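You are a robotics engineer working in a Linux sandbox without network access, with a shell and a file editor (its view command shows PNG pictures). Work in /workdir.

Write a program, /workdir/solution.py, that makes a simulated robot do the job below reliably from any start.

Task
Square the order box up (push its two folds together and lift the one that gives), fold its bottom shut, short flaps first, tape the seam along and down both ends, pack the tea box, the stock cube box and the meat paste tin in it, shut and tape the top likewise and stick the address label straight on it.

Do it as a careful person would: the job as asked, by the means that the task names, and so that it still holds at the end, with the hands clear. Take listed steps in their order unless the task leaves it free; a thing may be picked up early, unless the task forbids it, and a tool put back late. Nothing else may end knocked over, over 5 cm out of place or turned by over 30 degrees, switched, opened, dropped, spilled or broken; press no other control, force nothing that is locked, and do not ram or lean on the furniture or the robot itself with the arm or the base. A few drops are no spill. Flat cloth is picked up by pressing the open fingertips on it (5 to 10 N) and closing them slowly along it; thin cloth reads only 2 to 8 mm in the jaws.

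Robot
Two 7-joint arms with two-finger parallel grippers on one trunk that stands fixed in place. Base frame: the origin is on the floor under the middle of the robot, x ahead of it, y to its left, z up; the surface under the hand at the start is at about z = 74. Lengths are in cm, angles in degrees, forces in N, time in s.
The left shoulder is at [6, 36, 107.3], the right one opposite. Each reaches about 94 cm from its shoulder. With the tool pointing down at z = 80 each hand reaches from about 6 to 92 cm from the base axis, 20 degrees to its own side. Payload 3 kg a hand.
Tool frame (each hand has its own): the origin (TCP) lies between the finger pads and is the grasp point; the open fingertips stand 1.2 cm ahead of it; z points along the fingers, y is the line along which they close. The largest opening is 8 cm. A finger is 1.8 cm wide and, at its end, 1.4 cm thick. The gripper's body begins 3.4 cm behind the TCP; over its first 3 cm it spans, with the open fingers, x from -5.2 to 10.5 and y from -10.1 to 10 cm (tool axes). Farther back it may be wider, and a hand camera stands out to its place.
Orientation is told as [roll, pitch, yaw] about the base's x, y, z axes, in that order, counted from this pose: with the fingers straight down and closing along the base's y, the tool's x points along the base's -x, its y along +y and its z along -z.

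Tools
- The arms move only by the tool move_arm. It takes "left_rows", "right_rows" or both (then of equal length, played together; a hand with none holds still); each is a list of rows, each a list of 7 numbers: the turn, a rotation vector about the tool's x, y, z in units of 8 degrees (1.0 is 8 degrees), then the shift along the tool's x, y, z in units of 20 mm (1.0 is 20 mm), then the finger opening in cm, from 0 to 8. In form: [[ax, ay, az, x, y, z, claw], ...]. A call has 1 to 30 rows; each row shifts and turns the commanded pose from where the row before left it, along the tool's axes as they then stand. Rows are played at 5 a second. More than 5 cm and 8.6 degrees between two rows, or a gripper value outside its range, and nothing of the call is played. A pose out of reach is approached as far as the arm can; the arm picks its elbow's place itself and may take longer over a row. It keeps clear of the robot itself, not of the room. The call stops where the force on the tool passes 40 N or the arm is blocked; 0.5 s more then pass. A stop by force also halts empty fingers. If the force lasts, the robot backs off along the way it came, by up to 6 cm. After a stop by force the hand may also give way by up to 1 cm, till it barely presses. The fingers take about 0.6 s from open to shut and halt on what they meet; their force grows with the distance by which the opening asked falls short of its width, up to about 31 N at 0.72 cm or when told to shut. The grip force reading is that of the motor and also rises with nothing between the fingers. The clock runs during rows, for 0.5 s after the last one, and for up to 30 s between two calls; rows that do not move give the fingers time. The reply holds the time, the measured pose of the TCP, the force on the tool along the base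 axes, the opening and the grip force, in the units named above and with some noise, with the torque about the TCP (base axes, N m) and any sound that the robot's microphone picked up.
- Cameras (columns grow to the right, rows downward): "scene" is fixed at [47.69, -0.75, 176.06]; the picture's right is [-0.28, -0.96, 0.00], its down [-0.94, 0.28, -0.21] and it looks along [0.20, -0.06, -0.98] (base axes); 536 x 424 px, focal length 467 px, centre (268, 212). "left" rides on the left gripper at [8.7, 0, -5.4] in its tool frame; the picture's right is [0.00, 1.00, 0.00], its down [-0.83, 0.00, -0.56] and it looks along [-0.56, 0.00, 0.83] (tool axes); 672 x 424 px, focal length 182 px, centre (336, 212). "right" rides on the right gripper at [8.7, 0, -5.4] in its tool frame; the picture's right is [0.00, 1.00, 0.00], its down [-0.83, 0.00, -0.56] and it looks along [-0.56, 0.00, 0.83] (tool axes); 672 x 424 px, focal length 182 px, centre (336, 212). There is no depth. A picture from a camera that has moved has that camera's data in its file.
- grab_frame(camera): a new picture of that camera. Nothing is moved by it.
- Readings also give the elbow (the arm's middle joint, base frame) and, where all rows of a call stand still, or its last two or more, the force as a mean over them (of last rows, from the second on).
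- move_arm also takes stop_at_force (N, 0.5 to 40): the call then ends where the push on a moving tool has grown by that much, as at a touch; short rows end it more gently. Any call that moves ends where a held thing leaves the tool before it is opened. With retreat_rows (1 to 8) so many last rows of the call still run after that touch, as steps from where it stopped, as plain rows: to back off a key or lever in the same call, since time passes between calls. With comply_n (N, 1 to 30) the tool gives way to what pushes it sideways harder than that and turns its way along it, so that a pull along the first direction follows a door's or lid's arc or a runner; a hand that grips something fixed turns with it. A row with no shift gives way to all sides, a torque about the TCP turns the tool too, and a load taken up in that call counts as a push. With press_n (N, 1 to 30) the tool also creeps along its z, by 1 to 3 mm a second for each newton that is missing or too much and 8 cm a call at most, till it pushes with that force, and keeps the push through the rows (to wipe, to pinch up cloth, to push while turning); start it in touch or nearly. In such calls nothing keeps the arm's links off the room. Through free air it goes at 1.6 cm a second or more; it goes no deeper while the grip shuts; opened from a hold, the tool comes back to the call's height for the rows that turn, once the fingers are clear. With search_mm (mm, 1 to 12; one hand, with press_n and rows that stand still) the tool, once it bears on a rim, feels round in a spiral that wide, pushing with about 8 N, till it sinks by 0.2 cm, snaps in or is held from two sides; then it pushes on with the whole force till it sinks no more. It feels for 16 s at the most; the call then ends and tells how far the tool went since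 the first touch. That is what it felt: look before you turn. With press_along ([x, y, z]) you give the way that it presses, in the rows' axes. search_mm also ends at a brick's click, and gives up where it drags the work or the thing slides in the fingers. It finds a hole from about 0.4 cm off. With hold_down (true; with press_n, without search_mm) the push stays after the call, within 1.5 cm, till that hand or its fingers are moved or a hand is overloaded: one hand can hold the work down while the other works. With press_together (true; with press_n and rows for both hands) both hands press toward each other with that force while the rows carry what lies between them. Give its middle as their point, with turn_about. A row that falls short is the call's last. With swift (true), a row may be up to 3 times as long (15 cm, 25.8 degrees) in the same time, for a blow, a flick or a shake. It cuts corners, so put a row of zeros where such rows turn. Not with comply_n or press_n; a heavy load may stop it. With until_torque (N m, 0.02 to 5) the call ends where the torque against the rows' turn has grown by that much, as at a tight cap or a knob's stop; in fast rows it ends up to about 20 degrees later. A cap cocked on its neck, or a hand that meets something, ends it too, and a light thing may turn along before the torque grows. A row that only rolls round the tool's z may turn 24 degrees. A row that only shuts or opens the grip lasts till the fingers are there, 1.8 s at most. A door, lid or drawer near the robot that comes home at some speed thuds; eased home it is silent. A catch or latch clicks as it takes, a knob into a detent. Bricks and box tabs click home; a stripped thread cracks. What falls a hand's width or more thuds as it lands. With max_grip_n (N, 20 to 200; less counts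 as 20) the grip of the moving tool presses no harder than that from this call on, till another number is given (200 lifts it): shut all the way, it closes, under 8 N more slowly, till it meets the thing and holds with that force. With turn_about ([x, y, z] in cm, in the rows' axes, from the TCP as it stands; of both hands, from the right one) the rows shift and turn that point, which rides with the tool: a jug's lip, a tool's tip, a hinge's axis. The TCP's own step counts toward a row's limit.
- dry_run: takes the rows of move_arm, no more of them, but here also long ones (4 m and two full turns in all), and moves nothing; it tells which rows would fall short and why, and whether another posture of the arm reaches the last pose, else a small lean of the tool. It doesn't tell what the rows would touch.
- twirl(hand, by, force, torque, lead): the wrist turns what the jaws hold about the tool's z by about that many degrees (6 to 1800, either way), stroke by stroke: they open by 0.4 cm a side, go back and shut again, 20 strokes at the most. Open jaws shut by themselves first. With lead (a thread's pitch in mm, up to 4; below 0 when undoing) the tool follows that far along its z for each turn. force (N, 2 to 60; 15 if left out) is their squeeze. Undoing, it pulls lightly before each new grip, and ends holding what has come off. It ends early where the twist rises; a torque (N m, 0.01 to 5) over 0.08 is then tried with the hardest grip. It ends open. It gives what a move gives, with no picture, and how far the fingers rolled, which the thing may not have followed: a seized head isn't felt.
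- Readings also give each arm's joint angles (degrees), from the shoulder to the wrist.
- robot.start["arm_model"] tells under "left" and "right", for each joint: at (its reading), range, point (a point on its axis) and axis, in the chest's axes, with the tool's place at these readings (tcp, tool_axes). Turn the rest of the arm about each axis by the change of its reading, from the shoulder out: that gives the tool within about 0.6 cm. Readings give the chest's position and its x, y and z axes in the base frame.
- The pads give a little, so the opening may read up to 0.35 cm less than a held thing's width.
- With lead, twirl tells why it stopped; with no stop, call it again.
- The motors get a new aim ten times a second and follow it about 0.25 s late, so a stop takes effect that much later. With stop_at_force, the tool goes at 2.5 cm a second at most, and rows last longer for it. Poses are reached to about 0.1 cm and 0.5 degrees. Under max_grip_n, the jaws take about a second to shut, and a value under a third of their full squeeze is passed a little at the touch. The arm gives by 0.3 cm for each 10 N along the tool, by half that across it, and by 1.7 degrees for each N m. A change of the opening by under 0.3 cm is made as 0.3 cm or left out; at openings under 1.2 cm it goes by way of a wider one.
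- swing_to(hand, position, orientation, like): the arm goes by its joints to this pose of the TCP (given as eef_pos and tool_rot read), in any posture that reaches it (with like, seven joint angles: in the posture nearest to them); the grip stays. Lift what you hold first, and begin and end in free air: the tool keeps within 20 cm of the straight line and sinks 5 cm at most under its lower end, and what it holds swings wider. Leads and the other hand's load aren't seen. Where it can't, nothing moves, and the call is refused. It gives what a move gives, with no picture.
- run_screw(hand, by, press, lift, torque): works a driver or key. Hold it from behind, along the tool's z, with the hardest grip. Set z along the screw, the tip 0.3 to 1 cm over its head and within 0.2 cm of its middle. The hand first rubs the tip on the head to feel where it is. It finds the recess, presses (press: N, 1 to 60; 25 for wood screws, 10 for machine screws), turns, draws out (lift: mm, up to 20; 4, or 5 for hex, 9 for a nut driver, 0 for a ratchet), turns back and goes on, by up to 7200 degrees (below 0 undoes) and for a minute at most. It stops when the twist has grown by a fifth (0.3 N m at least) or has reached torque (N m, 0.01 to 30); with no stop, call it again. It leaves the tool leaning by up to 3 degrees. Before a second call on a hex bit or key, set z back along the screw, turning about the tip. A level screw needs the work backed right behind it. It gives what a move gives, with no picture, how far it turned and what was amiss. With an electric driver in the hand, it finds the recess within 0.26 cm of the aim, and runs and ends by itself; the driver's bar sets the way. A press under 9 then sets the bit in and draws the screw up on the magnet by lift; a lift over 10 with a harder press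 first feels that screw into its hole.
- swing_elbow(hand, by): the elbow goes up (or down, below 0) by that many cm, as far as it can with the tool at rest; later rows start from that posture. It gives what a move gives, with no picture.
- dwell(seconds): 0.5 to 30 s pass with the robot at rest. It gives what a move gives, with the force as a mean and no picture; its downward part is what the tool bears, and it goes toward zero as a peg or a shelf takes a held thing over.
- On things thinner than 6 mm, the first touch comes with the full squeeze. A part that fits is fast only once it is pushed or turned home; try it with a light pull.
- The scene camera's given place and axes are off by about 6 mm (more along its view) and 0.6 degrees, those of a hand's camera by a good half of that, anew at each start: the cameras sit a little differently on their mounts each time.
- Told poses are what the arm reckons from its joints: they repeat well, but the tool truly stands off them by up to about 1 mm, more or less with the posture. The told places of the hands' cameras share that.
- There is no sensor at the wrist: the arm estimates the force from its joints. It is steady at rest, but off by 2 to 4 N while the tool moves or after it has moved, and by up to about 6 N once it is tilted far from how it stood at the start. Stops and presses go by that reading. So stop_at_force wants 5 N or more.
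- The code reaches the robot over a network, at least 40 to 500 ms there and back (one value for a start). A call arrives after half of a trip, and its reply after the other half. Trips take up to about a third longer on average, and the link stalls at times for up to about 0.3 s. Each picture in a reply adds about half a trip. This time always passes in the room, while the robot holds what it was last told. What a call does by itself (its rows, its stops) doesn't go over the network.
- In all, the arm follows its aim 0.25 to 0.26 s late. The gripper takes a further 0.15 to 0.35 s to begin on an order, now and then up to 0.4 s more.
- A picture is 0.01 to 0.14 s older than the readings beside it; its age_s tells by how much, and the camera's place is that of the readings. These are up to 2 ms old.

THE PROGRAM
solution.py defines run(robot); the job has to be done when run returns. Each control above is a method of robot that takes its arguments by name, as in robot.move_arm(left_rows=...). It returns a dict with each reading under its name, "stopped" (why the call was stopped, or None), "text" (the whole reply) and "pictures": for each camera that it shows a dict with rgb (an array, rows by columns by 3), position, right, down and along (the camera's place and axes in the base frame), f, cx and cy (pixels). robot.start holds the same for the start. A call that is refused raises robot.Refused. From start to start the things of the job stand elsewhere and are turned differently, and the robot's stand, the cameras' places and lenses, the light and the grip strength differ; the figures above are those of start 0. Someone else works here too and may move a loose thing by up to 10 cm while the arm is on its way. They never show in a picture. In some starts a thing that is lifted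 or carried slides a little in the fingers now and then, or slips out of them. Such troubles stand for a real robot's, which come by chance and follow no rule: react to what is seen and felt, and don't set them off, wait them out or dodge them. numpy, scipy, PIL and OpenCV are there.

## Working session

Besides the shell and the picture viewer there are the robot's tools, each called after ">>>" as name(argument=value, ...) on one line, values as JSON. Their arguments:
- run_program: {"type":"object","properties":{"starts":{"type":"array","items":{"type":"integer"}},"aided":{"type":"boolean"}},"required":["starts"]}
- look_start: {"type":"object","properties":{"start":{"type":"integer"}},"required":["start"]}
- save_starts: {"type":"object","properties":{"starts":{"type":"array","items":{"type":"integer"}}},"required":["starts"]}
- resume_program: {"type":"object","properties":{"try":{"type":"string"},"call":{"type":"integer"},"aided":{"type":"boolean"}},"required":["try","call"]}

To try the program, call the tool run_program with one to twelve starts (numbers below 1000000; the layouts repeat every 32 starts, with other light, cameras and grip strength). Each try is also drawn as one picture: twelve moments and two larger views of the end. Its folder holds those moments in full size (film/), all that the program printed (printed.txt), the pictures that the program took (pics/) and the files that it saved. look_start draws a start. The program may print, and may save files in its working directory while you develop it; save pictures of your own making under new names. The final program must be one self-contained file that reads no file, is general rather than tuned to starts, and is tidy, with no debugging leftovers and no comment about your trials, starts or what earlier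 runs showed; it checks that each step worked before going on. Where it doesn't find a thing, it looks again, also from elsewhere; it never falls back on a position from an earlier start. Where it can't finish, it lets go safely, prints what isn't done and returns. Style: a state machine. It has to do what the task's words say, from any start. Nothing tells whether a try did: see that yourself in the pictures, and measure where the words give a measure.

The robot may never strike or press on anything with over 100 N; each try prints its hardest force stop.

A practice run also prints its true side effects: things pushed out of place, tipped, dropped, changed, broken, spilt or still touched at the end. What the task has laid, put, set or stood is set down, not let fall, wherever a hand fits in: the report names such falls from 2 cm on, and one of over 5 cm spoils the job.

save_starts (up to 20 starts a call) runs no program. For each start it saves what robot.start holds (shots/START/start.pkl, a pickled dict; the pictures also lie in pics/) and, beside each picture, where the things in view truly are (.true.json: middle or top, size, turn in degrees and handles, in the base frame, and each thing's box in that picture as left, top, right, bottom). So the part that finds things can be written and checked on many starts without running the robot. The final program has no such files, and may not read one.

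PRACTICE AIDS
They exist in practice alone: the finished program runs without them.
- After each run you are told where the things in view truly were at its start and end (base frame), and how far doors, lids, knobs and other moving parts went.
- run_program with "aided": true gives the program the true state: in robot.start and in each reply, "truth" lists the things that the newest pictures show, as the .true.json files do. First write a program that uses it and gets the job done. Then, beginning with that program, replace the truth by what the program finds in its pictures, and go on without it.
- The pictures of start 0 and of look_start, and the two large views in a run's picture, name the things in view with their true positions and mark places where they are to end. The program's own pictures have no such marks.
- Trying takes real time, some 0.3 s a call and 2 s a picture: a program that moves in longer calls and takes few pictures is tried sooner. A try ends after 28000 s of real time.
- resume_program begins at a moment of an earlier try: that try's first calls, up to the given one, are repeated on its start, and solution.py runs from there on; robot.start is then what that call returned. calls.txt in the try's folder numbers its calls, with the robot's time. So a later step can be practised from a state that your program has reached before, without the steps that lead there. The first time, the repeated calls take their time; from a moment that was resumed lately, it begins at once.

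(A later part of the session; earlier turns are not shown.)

View /workdir/v/a.png

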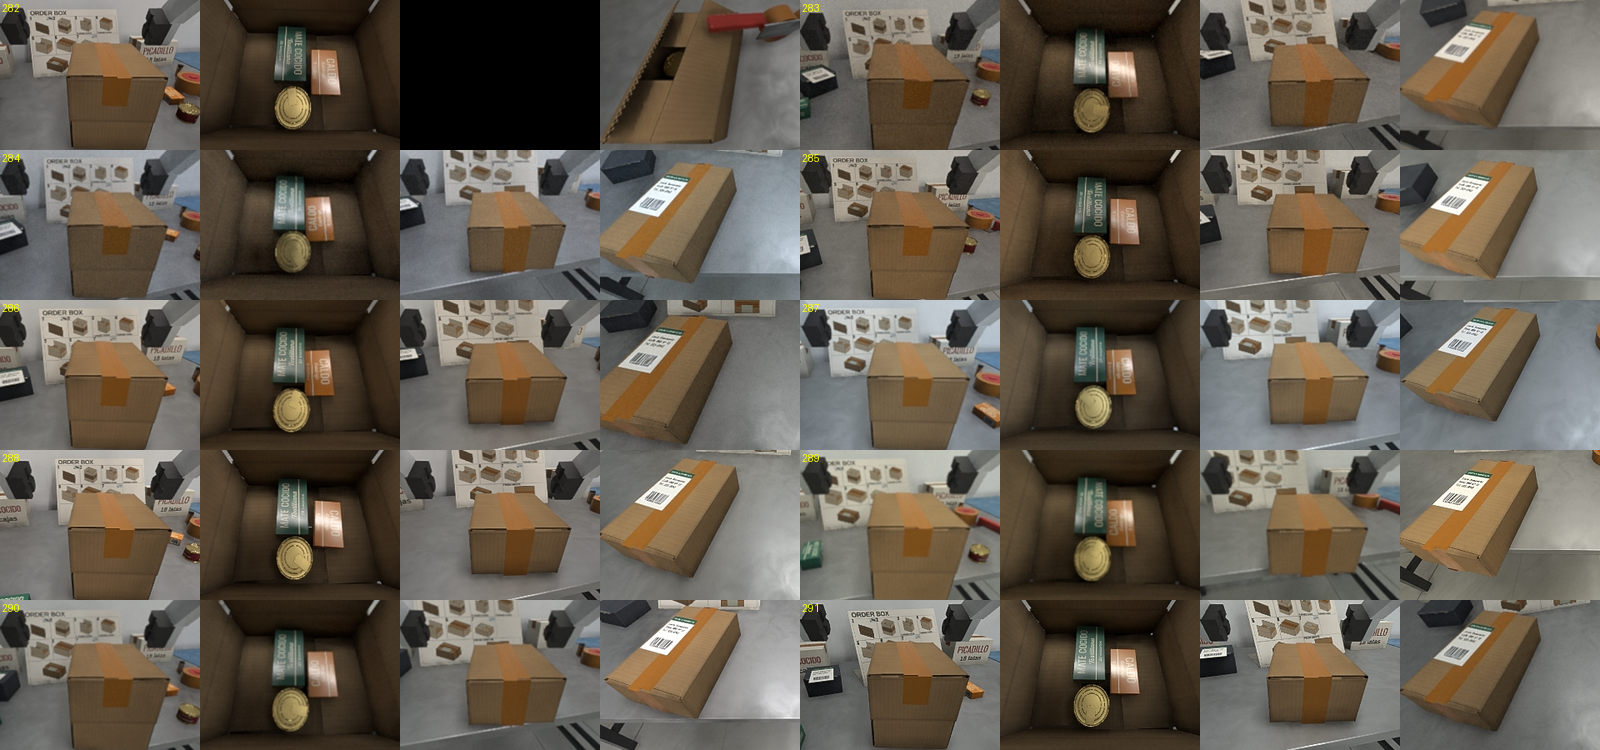

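View /workdir/runs/143_start282/film.png

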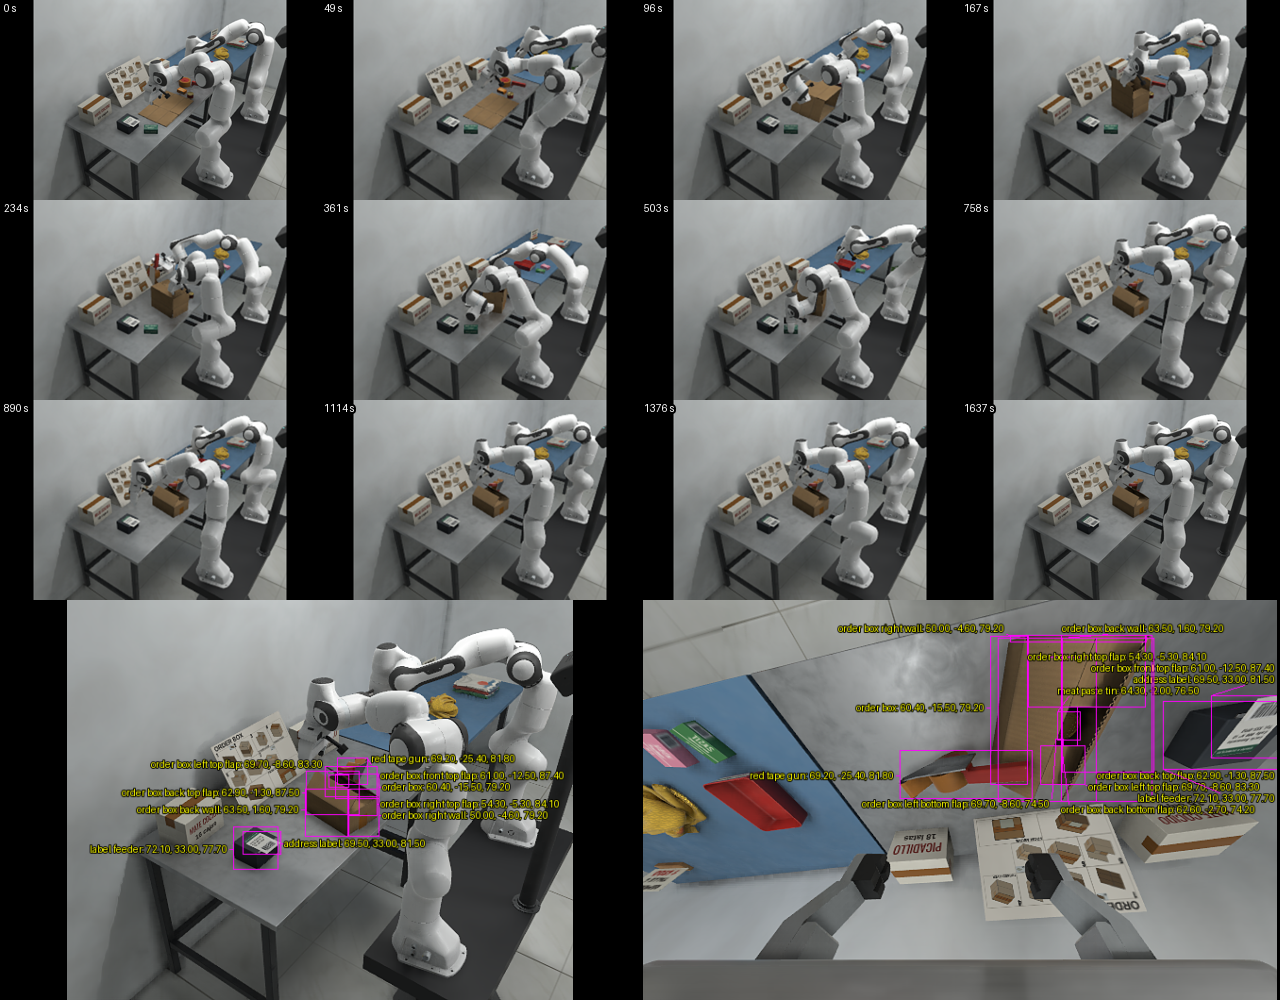

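```bash
cd /workdir && cmp solution.py v/fallback_141.py && echo same && wc -l solution.py && python -m py_compile solution.py && echo compiles && grep -nE "truth|open\(|pickle|\.json|imwrite|\.save\(" solution.py; ls; ls -d */ | tail -30
```

```text
same
2029 solution.py
compiles
__pycache__
c_job_old.py
cal.py
cal2.py
chk.py
chk2.py
col.py
crop.py
data.py
drops.py
e.py
e0.py
e251.py
e_square.py
ed.py
edges.json
ev.py
ev1.py
ev2.py
ev3.py
ev4.py
ev5.py
eve.py
evt.py
far.py
fin.py
goods.py
ib2.py
inbox.py
inhand.py
k1.py
k2.py
k3.py
k4.py
k5.py
k6.py
k7.py
k8.py
kin.py
lay.py
lg.sh
lib0.py
lib1.py
mc.py
mg.py
mg2.py
mk.py
mont.py
nw.py
nw2.py
pics
pl.sh
pos.py
pu.py
pu2.py
qq.py
rect.py
rf.py
runs
rv.py
shots
solution.py
src
st1.py
st3.py
st4.py
start0
t.py
t1.py
t2.py
tab.py
tab2.py
tgun.py
tp.py
v
ver.py
ver2.py
vis.py
wall.py
zoom.py
__pycache__/
pics/
runs/
shots/
src/
start0/
v/
```

```bash
cd /workdir && grep -nEi "trial|earlier run|start [0-9]|starts|debug|todo|practice|aided" solution.py; echo ---; ls runs | grep -E "^14[123]_" | wc -l; for d in runs/14[123]_start*; do [ -d "$d" ] || continue; echo "$(basename $d): $(tr '\n' '|' < $d/printed.txt | cut -c1-420)"; done
```

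```text
192:            starts = {hand: last[hand][0] + last[hand][1] @ pivot for hand in fine}
193:            shifts = {hand: poses[hand][0] + poses[hand][1] @ pivot - starts[hand] for hand in fine}
200:                fine[hand].append(placing(pivot, starts[hand] + k * shifts[hand], tool_axes))
214:            self.heard += ' '.join(line for line in self.reading['text'].splitlines() if line.startswith('heard'))
520:        starts = np.vstack(faces)
521:        return starts, np.vstack([np.roll(face, -1, axis=0) for face in faces]) - starts
524:        starts, spans = sides(values)
525:        return starts[owners] + fractions[:, None] * spans[owners]
1057:        starts = [blank, *takewhile(is_free, (blank.moved(-back) for back in range(2, 17, 2)))]
1059:                    for start, shift, turn in product(starts, range(0, 7, 2), range(-16, 17, 4))), key=merit)
1267:        The left hand lays its fingers on it and steadies the box while the right hand starts its flap.
---
32
141_start260: pack: the meat paste tin met the box on its way in|The order is packed, taped and labelled.|
141_start261: The order is packed, taped and labelled.|
141_start262: pack: the jaws missed the meat paste tin|The order is packed, taped and labelled.|
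141_start263: The order is packed, taped and labelled.|
141_start264: The order is packed, taped and labelled.|
141_start265: tape: the tape gun slipped from the jaws|The order is packed, taped and labelled.|
141_start266: The order is packed, taped and labelled.|
141_start267: The order is packed, taped and labelled.|
141_start268: pack: stopped in row 14 (right hand): the held thing left the tool; the commanded pose is now the measured one|tape: the tape gun has slid down in the jaws|tape: the box had to be slid back to its place|The order is packed, taped and labelled.|
141_start269: pack: stopped in row 6 (left hand): the held thing left the tool; the commanded pose is now the measured one|The order is packed, taped and labelled.|
141_start270: The order is packed, taped and labelled.|
141_start271: pack: the tea box slipped from the jaws|pack: the tea box slipped from the jaws|The order is packed, taped and labelled.|
142_start272: The order is packed, taped and labelled.|
142_start273: The order is packed, taped and labelled.|
142_start274: The order is packed, taped and labelled.|
142_start275: The order is packed, taped and labelled.|
142_start276: pack: stopped in row 9 (left hand): the held thing left the tool; the commanded pose is now the measured one|The order is packed, taped and labelled.|
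142_start277: The order is packed, taped and labelled.|
142_start278: The order is packed, taped and labelled.|
142_start279: The order is packed, taped and labelled.|
142_start280: pack: the jaws missed the stock cube box|pack: stopped in row 4 (right hand): the held thing left the tool; the commanded pose is now the measured one|The order is packed, taped and labelled.|
142_start281: The order is packed, taped and labelled.|
143_start282: tape: stopped in row 20 (right hand): the held thing left the tool; the commanded pose is now the measured one|tape: the tape gun is not to be seen|tape: the tape gun is not to be seen|tape: the tape gun is not to be seen|tape: the tape gun is not to be seen|tape: the tape gun is not to be seen|tape: the tape gun is not to be seen|tape: the tape gun is not to be seen|tape: the tape gun is not to be seen|tape: the tap
143_start283: pack: stopped in row 8 (right hand): the held thing left the tool; the commanded pose is now the measured one|The order is packed, taped and labelled.|
143_start284: The order is packed, taped and labelled.|
143_start285: pack: stopped in row 17 (left hand): the held thing left the tool; the commanded pose is now the measured one|tape: the tape gun slipped from the jaws|tape: the tape gun did not lie where the right hand could take it|tape: the tape gun did not lie where the right hand could take it|tape: the tape gun did not lie where the right hand could take it|tape: the tape gun had to be taken out of the way of the box|tape: the 
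143_start286: The order is packed, taped and labelled.|
143_start287: pack: the jaws missed the meat paste tin|tape: the tape gun has slid down in the jaws|tape: the box had to be slid back to its place|The order is packed, taped and labelled.|
143_start288: The order is packed, taped and labelled.|
143_start289: The order is packed, taped and labelled.|
143_start290: The order is packed, taped and labelled.|
143_start291: The order is packed, taped and labelled.|
```

```bash
cd /workdir && grep -nE "^class |^def |^    def " src/c_job.py | head -150; cat mk.py; ls runs/143_start282 runs/143_start282/film; tail -60 runs/143_start282/calls.txt | cut -c1-160
```

```text
5:def wrist_of(pose):
9:def hand_outline(hand, pose, opening):
21:def footprint(spot, length, width):
25:def blocks_of(name, spot):
32:def outline_of(name, spot):
36:def clearance(points, spot, blocks):
44:def spare_reach(hand, pose):
50:def within_reach(hand, pose):
57:def pointing_down(swing, tilt=0.0):
65:class Clamp:
77:    def but(self, **changes):
80:    def poses(self, *gaps):
89:class Stowage:
130:class Job:
135:    def __init__(self, robot):
153:    def run(self, state='calibrate'):
165:    def stage(self, state):
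168:    def step(self, state):
171:    def withdraw(self):
178:    def rise(self, height, *hands):
186:    def park(self, hand):
192:    def end(self):
197:    def deck(self):
201:    def seek(self, what, *ways_to_see):
211:    def taken(self, name, spot):
215:    def recognise(self, name, views, **how):
218:    def find_box(self, shape, *others):
230:    def check_box_stayed(self, shape):
235:    def find_thing(self, name, **how):
242:    def find_gun(self):
260:    def look_closely(self, hand, name):
268:    def room(self, points, *ignored):
273:    def room_by_box(self, points, *ignored, box=None):
277:    def box_can_go(self, goal):
283:    def look_all_round(self):
291:    def calibrate(self):
297:    def survey(self):
306:    def tube_clamp(tube):
311:    def at_folds(blank, rest, shear, squeeze, lift=0.0, roll=None, lean=0.0, shift=0.0):
327:    def plan_squaring(self, blank):
349:    def slide(self, hand, touch, shift, force=7):
359:    def square(self):
384:    def bend_over(self, hands):
406:    def benches(self):
412:    def choose_bench(self):
421:    def tighten(self, clamp, unloaded):
431:    def quarter_turn(self, clamp, unloaded, spot, height):
443:    def leave(self, clamp):
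446:    def stand_on_end(self):
465:    def slide_box(self, goal, *shapes):
488:    def fold_short_flaps(self):
526:    def on_long_flap(self, hand, angle, gap=0.0, up=0.0):
535:    def fold_long_flaps(self):
552:    def fold_over_short_flap(self):
578:    def tape(self):
585:    def inspect_tape(self):
600:    def tidy_gun(self):
619:    def lay_strip(self):
631:    def on_flaps(self, box, up):
634:    def hold_flaps(self):
641:    def draw_box(self, goal):
651:    def hold_edge(self):
667:    def gun_grip(self, gun, up=0.0):
672:    def roller(self):
676:    def gun_pose(self, along, up, tilt=0.0, across=0.0, twist=0.0):
686:    def allow_for_creep(self, length):
691:    def holds_gun(self, hand='right'):
694:    def gun_hand(self, box, gun, margin=-0.5, ignored=()):
703:    def toppling(self, box, gun, margin=-0.5, ignored=()):
725:    def topple(self, hand, poses):
736:    def free_gun(self):
766:    def take_gun(self):
790:    def grasp_gun(self, hand, approach):
810:    def close_on_gun(self, hand):
814:    def pass_gun(self):
840:    def left_of_box(self):
844:    def beside_box(self):
848:    def present_gun(self):
866:    def right_gun(self, turn_over=False):
887:    def turn_gun_over(self):
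907:    def roll(self, *points, **options):
913:    def start_tape(self):
931:    def roller_at(self):
937:    def feel_for_wall(self):
947:    def run_tape(self):
973:    def return_gun(self):
1002:    def packing_spot(self, bench=None):
1007:    def turn_upright(self):
1027:    def pack(self):
1044:    def lies_in_box(self, name):
1052:    def grips(self, name, spot, margin=0.4, ignored=(), box=None):
1068:    def make_room(self, name):
1096:    def drags(self, name, can_take, box):
1110:    def touch(self, name, shift, box, margin=-0.5):
1140:    def reach_over(self, hand, pose, opening):
1148:    def drag(self, name, shift):
1158:    def holds(self, name):
1162:    def pick(self, name):
1185:    def stowed(name, box):
1194:    def carry(self, name, swing, start):
1215:    def stow(self, name, entry, goal):
1235:    def label_spot(self):
1239:    def at_label(spot, along, up, pitch, ahead):
1244:    def see_label_in_feeder(self, views):
1247:    def take_label(self):
1266:    def lay_label(self):
1289:    def find_label_on_box(self):
1299:    def smooth_label(self):
1316:def run(robot):
import sys,argparse,base64,glob,os
p=argparse.ArgumentParser(); p.add_argument('-r',nargs=2); p.add_argument('--stop',default=''); p.add_argument('--final',action='store_true'); p.add_argument('--see',action='store_true'); p.add_argument('--go',action='store_true'); p.add_argument('-j',action='store_true'); p.add_argument('-e')
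a=p.parse_args(); S='/workdir/src/'
vis='b_vision.py' if os.path.exists(S+'b_vision.py') else 'b_stub.py'
s=''.join(open(S+f).read() for f in ('a_base.py',vis,'c_job.py'))
if not a.final:
    R=''
    if a.r:
        d="/workdir/runs/"+a.r[0]; R=base64.b64encode(open(f'{d}/state_{a.r[1]}.pkl','rb').read()).decode(); print(d,a.r[1])
    s+=f"\nRESUME={R!r}; STOP={a.stop.split(',')!r}; TRUE={not a.see}; HALT={not a.go}; JOINTS={a.j}\n"+open(S+'d_dev.py').read()
    if a.e: s+=open(a.e).read()
open('/workdir/solution.py','w').write(s); compile(s,'solution.py','exec')
runs/143_start282:
calls.txt
film
film.png
pics
printed.txt
solution.py

runs/143_start282/film:
00_0s.png
01_49s.png
02_96s.png
03_167s.png
04_234s.png
05_361s.png
06_503s.png
07_758s.png
08_890s.png
09_1114s.png
10_1376s.png
11_1637s.png
743 1504.3 s grab_frame
744 1504.5 s grab_frame
745 1507.2 s move_arm
746 1507.3 s grab_frame
747 1507.5 s grab_frame
748 1510.7 s move_arm
749 1510.8 s grab_frame
750 1511.0 s grab_frame
751 1513.4 s move_arm
752 1513.5 s grab_frame
753 1513.7 s grab_frame
754 1516.0 s move_arm
755 1516.1 s grab_frame
756 1516.3 s grab_frame
757 1519.4 s move_arm
758 1519.5 s grab_frame
759 1519.7 s grab_frame
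760 1550.8 s move_arm
761 1551.8 s move_arm
762 1552.6 s move_arm
763 1554.6 s move_arm
764 1560.2 s swing_to
765 1560.3 s grab_frame
766 1560.5 s grab_frame
767 1563.6 s move_arm
768 1563.7 s grab_frame
769 1563.9 s grab_frame
770 1567.2 s move_arm
771 1567.3 s grab_frame
772 1567.5 s grab_frame
773 1569.2 s move_arm
774 1569.4 s grab_frame
775 1569.6 s grab_frame
776 1576.3 s move_arm
777 1576.4 s grab_frame
778 1576.6 s grab_frame
779 1584.3 s move_arm
780 1584.4 s grab_frame
781 1584.6 s grab_frame
782 1591.2 s move_arm
783 1591.3 s grab_frame
784 1591.5 s grab_frame
785 1594.2 s move_arm
786 1594.3 s grab_frame
787 1594.5 s grab_frame
788 1597.4 s move_arm
789 1597.5 s grab_frame
790 1597.7 s grab_frame
791 1600.2 s move_arm
792 1600.3 s grab_frame
793 1600.5 s grab_frame
794 1602.4 s move_arm
795 1602.5 s grab_frame
796 1602.7 s grab_frame
797 1605.1 s move_arm
798 1605.2 s grab_frame
799 1605.4 s grab_frame
800 1634.5 s move_arm
801 1635.6 s move_arm
802 1636.5 s move_arm
```

```bash
cd /workdir && sed -n 1,305p src/c_job.py
```

```text
# --------------------------------------------------------------- clearance

def wrist_of(pose):
    return pose[0] - 20.7 * pose[1][:, 2]


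def hand_outline(hand, pose, opening):
    """Points on the outside of a gripper and of the wrist's housing, which faces the elbow."""
    body = product((-2.2, 2.2), np.linspace(-10, 10, 9), (-3.4, -10, -12.5, -15))
    block = product((-5.2,), (-1.5, 1.5), (-4.6, -8))
    camera = product((6, 8, 10.5), (-1.5, 1.5), (-4.6, -7.5))
    fingers = product((-0.9, 0.9), np.outer((-1, 1), (opening / 2, opening / 2 + 1.4)).ravel(), (1.2,))
    gripper = np.vstack([*body, *block, *camera, *fingers, sheet(circle(5), -14), sheet(circle(5), -20)])
    housing = np.vstack([sheet(circle(5.5, 8.8), side) for side in (-5, 2, 9.5)])[:, (0, 2, 1)]
    wrist_axes = axes(pose[1][:, 2], (SHOULDER[hand] - wrist_of(pose)) / 2 + 22 * Z)
    return np.vstack([pose[0] + gripper @ pose[1].T, wrist_of(pose) + housing @ wrist_axes.T])


def footprint(spot, length, width):
    return np.array([spot.point(a * length / 2, b * width / 2, 1) for a, b in product(np.linspace(-1, 1, 5), repeat=2)])


def blocks_of(name, spot):
    blocks = np.array(BLOCKS_ON_EDGE.get(spot.pitch, BLOCKS[name]))
    if not spot.fallen:
        return blocks
    return blocks[:, (0, 2, 1, 3, 4)] if name in GOODS else blocks * (1, 1, 1, 1, -1)


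def outline_of(name, spot):
    return np.vstack([footprint(spot.moved(*block[3:]), *block[:2]) for block in blocks_of(name, spot)])


def clearance(points, spot, blocks):
    """How far the points keep from blocks that stand on the table; below 0 inside one."""
    blocks = np.array(blocks, float)
    local = (np.atleast_2d(points) - spot.centre) @ np.column_stack([spot.along, spot.across, Z])
    excess = np.abs(local[:, None] - sheet(blocks[:, 3:], 0)) - blocks[:, :3] * (0.5, 0.5, 1)
    return np.min(np.linalg.norm(np.maximum(excess, 0), axis=2) + np.minimum(excess.max(axis=2), 0))


def spare_reach(hand, pose):
    """How much farther the arm could stretch."""
    offset = (SHOULDER[hand] - wrist_of(pose)) @ pose[1]
    return 70.5 - np.hypot(offset[2], np.linalg.norm(offset[:2]) - 8.8)


def within_reach(hand, pose):
    """A pose high over the table, drawn toward the shoulder as far as the arm needs."""
    back = unit((SHOULDER[hand] - pose[0]) * (1, 1, 0))
    return next((nearer for nearer in (shifted(pose, cm * back) for cm in range(15)) if spare_reach(hand, nearer) > 2),
                pose)


def pointing_down(swing, tilt=0.0):
    """Tool axes with the camera swung round from the robot's side and lowered by tilt."""
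    return rot(Z, swing) @ TOOL_DOWN @ rot(Y, -tilt)


# --------------------------------------------------------------------- job

@dataclass(frozen=True)
class Clamp:
    """Both hands' fingertips against opposite walls of the box. They slide if they lean much."""
    spot: Spot      # under the point between the hands
    half: float     # from that point to the walls
    height: float
    rolls: tuple    # of the left and the right hand, from the camera pointing up
    gap: float = 0.0
    turn: float = 0.0

    TIP = np.array([0.9, 0.0, 1.2])
    LEAN = 12

    def but(self, **changes):
        return replace(self, **changes)

    def poses(self, *gaps):
        across, poses = self.spot.across, {}
        for (hand, side), roll, gap in zip(SIDE.items(), self.rolls, gaps or [self.gap] * 2):
            tool_axes = rot(across, roll + self.turn) @ axes(-side * across * cosd(self.LEAN) - Z * sind(self.LEAN), Z)
            poses[hand] = placing(self.TIP, self.spot.point(0, side * (self.half + gap), self.height), tool_axes)
        return poses


@dataclass(frozen=True)
class Stowage:
    """How one of the goods is held and where it goes on the floor of the box."""
    hand: str           # its camera points to the long wall on its own side
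    place: tuple        # the middle of the thing, along and across the box
    overhang: float     # how far that lies from the TCP toward the camera
    grip_height: float  # the TCP above its underside
    tilt: float = 0.0   # of the hand alone, toward its camera
    lean: float = 0.0   # of hand and thing, away from the robot
    spare: float = 0.0  # left under it, so that the fingers keep off its neighbour


# The hand all but fills the box, and the short flaps sweep its ends when they are
# creased. So the goods go in near the middle, the lowest first.
STOWAGE = {
    'stock cube box': Stowage('right', (-3.8, -0.1), 2.3, 2.1, lean=20.0),
    'meat paste tin': Stowage('right', (1.45, 5.2), -0.7, 3.3, tilt=16.0),
    'tea box': Stowage('left', (2.05, -3.1), -0.45, 3.7, lean=-8.0, spare=0.7),
}

# Where the left hand goes to calibrate its camera (x, y, height, swing, tilt); the right one mirrors it.
SURVEY = [(50, 24, 29, 0, 40), (62, 38, 30, 25, 5), (66, 26, 28, -30, -5), (68, 32, 30, -85, 15), (60, 30, 30, -45, 25),
          (58, 20, 38, 10, 5)]

# Where the hands go to look at the work: x, to either side of the box, height and tilt.
VIEWPOINTS = [(49, 22, 39, 20), (56, 34, 38, 12), (44, 17, 44, 22)]

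# The shapes that the box goes through, each with the state that takes it on from there.
STAGES = {'flat': 'square', 'lying': 'stand_on_end', 'open': 'fold_short_flaps', 'short flaps shut': 'fold_long_flaps',
          'long flaps ajar': 'tape', 'shut': 'inspect_tape'}

# How the tape gun sits in the jaws, as a shift and a turn: when taken from its upper side, and from the other.
NO_SLIP = np.zeros(3), np.eye(3)
BEHIND_PLATE = -PLATE_OVERHANG * X, np.eye(3)

# Ever harder tries to cut the tape: how far the roller goes toward the wall and up, and the gun's tilt.
CUTTING = [(0.1, 0, 46), (0.25, 0, 41), (0.45, 0.2, 40), (0.65, 0.5, 39), (0.85, 0.8, 37), (1, 1.1, 34)]

STEPS = ['square the box up', 'fold the bottom shut', 'tape the bottom', 'pack the goods',
         'fold the top shut', 'tape the top', 'stick the label on']


class Job:
    """The state machine. Each state is a method that returns the next one."""

    VISITS = 12  # to one state, at one stage of the job

    def __init__(self, robot):
        self.arms = Arms(robot)
        self.cameras = Cameras(robot)
        self.box = Spot(65, -8, 0)  # until it has been seen: in front of the robot
        self.table_edge = None
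        self.blank = None           # where it lay flat: that much of the table is free
        self.bench = None           # where it is worked on
        self.things = {}
        self.misses = Counter()     # how often a hand has gone for each in vain
        self.handled = set()        # the things that have been in the jaws
        self.gun_home = None
        self.gun_slip = NO_SLIP     # how the gun has shifted and turned in the jaws
        self.strips = Counter()     # of tape, on each end of the box
        self.upright = False
        self.packed = set()
        self.done = set()
        self.visits = Counter()

    def run(self, state='calibrate'):
        while state and self.visits[self.stage(state)] < self.VISITS:
            self.visits[self.stage(state)] += 1
            try:
                state = self.step(state)
            except (Setback, self.arms.robot.Refused) as trouble:
                print(f'{state}: {trouble}')
                self.withdraw()
                state = getattr(trouble, 'back_to', None) or state
        missing = [step for step in STEPS if step not in self.done] + ['put the tape gun back'] * bool(self.gun_home)
        print('Not done: ' + ', '.join(missing) if missing else 'The order is packed, taped and labelled.')

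    def stage(self, state):
        return state, self.end, len(self.packed)

    def step(self, state):
        return getattr(self, state)()

    def withdraw(self):
        """Let go and take the hands up. A state puts down what it carries before it fails."""
        for hand in SIDE:
            self.arms.sync(hand)
            self.arms.grip(hand, min(self.arms.width(hand) + 1.5, 8))
        self.rise(self.deck + 15)

    def rise(self, height, *hands):
        """Lift the hands straight up to at least that height over the table."""
        hands = hands or SIDE
        for _ in range(2):
            self.arms.sync(*hands)
            if self.arms.shift({hand: max(0, TABLE + height - self.arms.aim[hand][0][2]) * Z for hand in hands}):
                break

    def park(self, hand):
        self.arms.cruise([{hand: (np.array([42, 58 * SIDE[hand], TABLE + 40]), TOOL_DOWN)}])

    # ---- what is where

    @property
    def end(self):
        """The end of the box that is up."""
        return 'top' if self.upright else 'bottom'

    @property
    def deck(self):
        """The height of that end when it is shut."""
        return 10.64 if self.upright else 18.87

    def seek(self, what, *ways_to_see):
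        """Look with both hands, from one viewpoint after another, until one of the ways finds it in the views."""
        for see, (x, aside, up, tilt) in product(ways_to_see, VIEWPOINTS):
            self.arms.cruise([{hand: (np.array([x, self.box.y + side * aside, TABLE + up]), pointing_down(0, tilt))
                               for hand, side in SIDE.items()}], claw=8)
            found = see(self.cameras.look(*SIDE))
            if found:
                return found
        raise Setback(f'the {what} is not to be seen')

    def taken(self, name, spot):
        """Whether that is the middle of another thing."""
        return self.room(spot.point(up=1), name) < -2

    def recognise(self, name, views, **how):
        return see_thing(views, name, partial(self.taken, name), **how)

    def find_box(self, shape, *others):
        """Look at the box and at what is round it. If it has one of the other shapes, go to the state for that."""
        def see(views):
            for name, spot in self.things.items():
                self.things[name] = not spot.pitch and self.recognise(name, views, near=spot) or spot
            return next(filter(None, (see_box(views, (shape, *others), self.box.yaw + turn, self.deck)
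                                      for turn in (0, -60, 60))), None)

        seen, self.box = self.seek('box', see)
        check(seen == shape, f'the box is not as expected ({seen})', back_to=STAGES[seen])
        return self.box

    def check_box_stayed(self, shape):
        """A last look from where the hands are."""
        found = see_box(self.cameras.look(*SIDE), [shape], self.box.yaw, self.deck)
        check(not found or found[1].distance(self.box) < 1.5, 'the box has been moved')

    def find_thing(self, name, **how):
        """Look for it round its last place, then all over the table."""
        places = [self.things[name], None] if name in self.things else [None]
        recognise = partial(self.recognise, name, anyhow=name in self.handled, **how)
        self.things[name] = self.seek(name, *[partial(recognise, near=near) for near in places])
        return self.things[name]

    def find_gun(self):
        """Once it has been carried, it may have fallen behind the box, or stand on edge."""
        name, before = 'tape gun', self.things['tape gun']
        if name not in self.handled:
            return self.find_thing(name)
        likely_flat = self.misses[name] < 2
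        if not likely_flat:
            self.misses[name] = 0
        elif not before.pitch:
            with suppress(Setback):
                gun = self.find_thing(name, sure=0.8)
                # Its handle looks the same from both ends, so a gun that has moved gets a second look.
                return gun if gun.distance(before) < 3 else self.find_thing(name, sure=0.8)
        gun = see_dropped_gun(self.look_all_round(), partial(self.taken, name), likely_flat)
        check(gun, 'the tape gun is not to be seen')
        self.things[name] = gun
        return gun

    def look_closely(self, hand, name):
        """Whether the thing has stayed where it was seen."""
        before = self.things[name]
        found = self.recognise(name, self.cameras.look(hand), near=before, sure=0.3 if name in GOODS else 0.45)
        check(found, f'the {name} is not where it was')
        self.things[name] = found
        return found.distance(before) < 1.5

    def room(self, points, *ignored):
        """How far the points keep from the things on the table."""
        return min((clearance(points, spot, blocks_of(name, spot)) for name, spot in self.things.items()
                    if name not in ignored), default=np.inf)

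    def room_by_box(self, points, *ignored, box=None):
        block = (2 * HALF_LENGTH, 2 * HALF_WIDTH, self.deck + FLAP + 0.2, 0, 0)
        return min(self.room(points, *ignored), clearance(points, box or self.box, [block]) - 1)

    def box_can_go(self, goal):
        return all(self.room(footprint(self.box.toward(goal, share), 2 * HALF_LENGTH, 2 * HALF_WIDTH)) > 1
                   for share in (0.5, 1))

    # ---- getting to know the table

    def look_all_round(self):
        views = []
        for x, y, up, swing, tilt in SURVEY:
            self.arms.travel([{hand: (np.array([x, side * y - 4, TABLE + up]), pointing_down(side * swing, tilt))
                               for hand, side in SIDE.items()}], claw=8)
            views += self.cameras.look(*SIDE)
        return views

    def calibrate(self):
        views = self.look_all_round()
        self.cameras.calibrate(views)
        self.table_edge = see_table_edge(views)
        return 'survey'

    def survey(self):
        self.blank = self.find_box('flat')
        for name in LOOKS:
            self.find_thing(name)
        return 'square'

    # ---- squaring the box up

    @staticmethod
```

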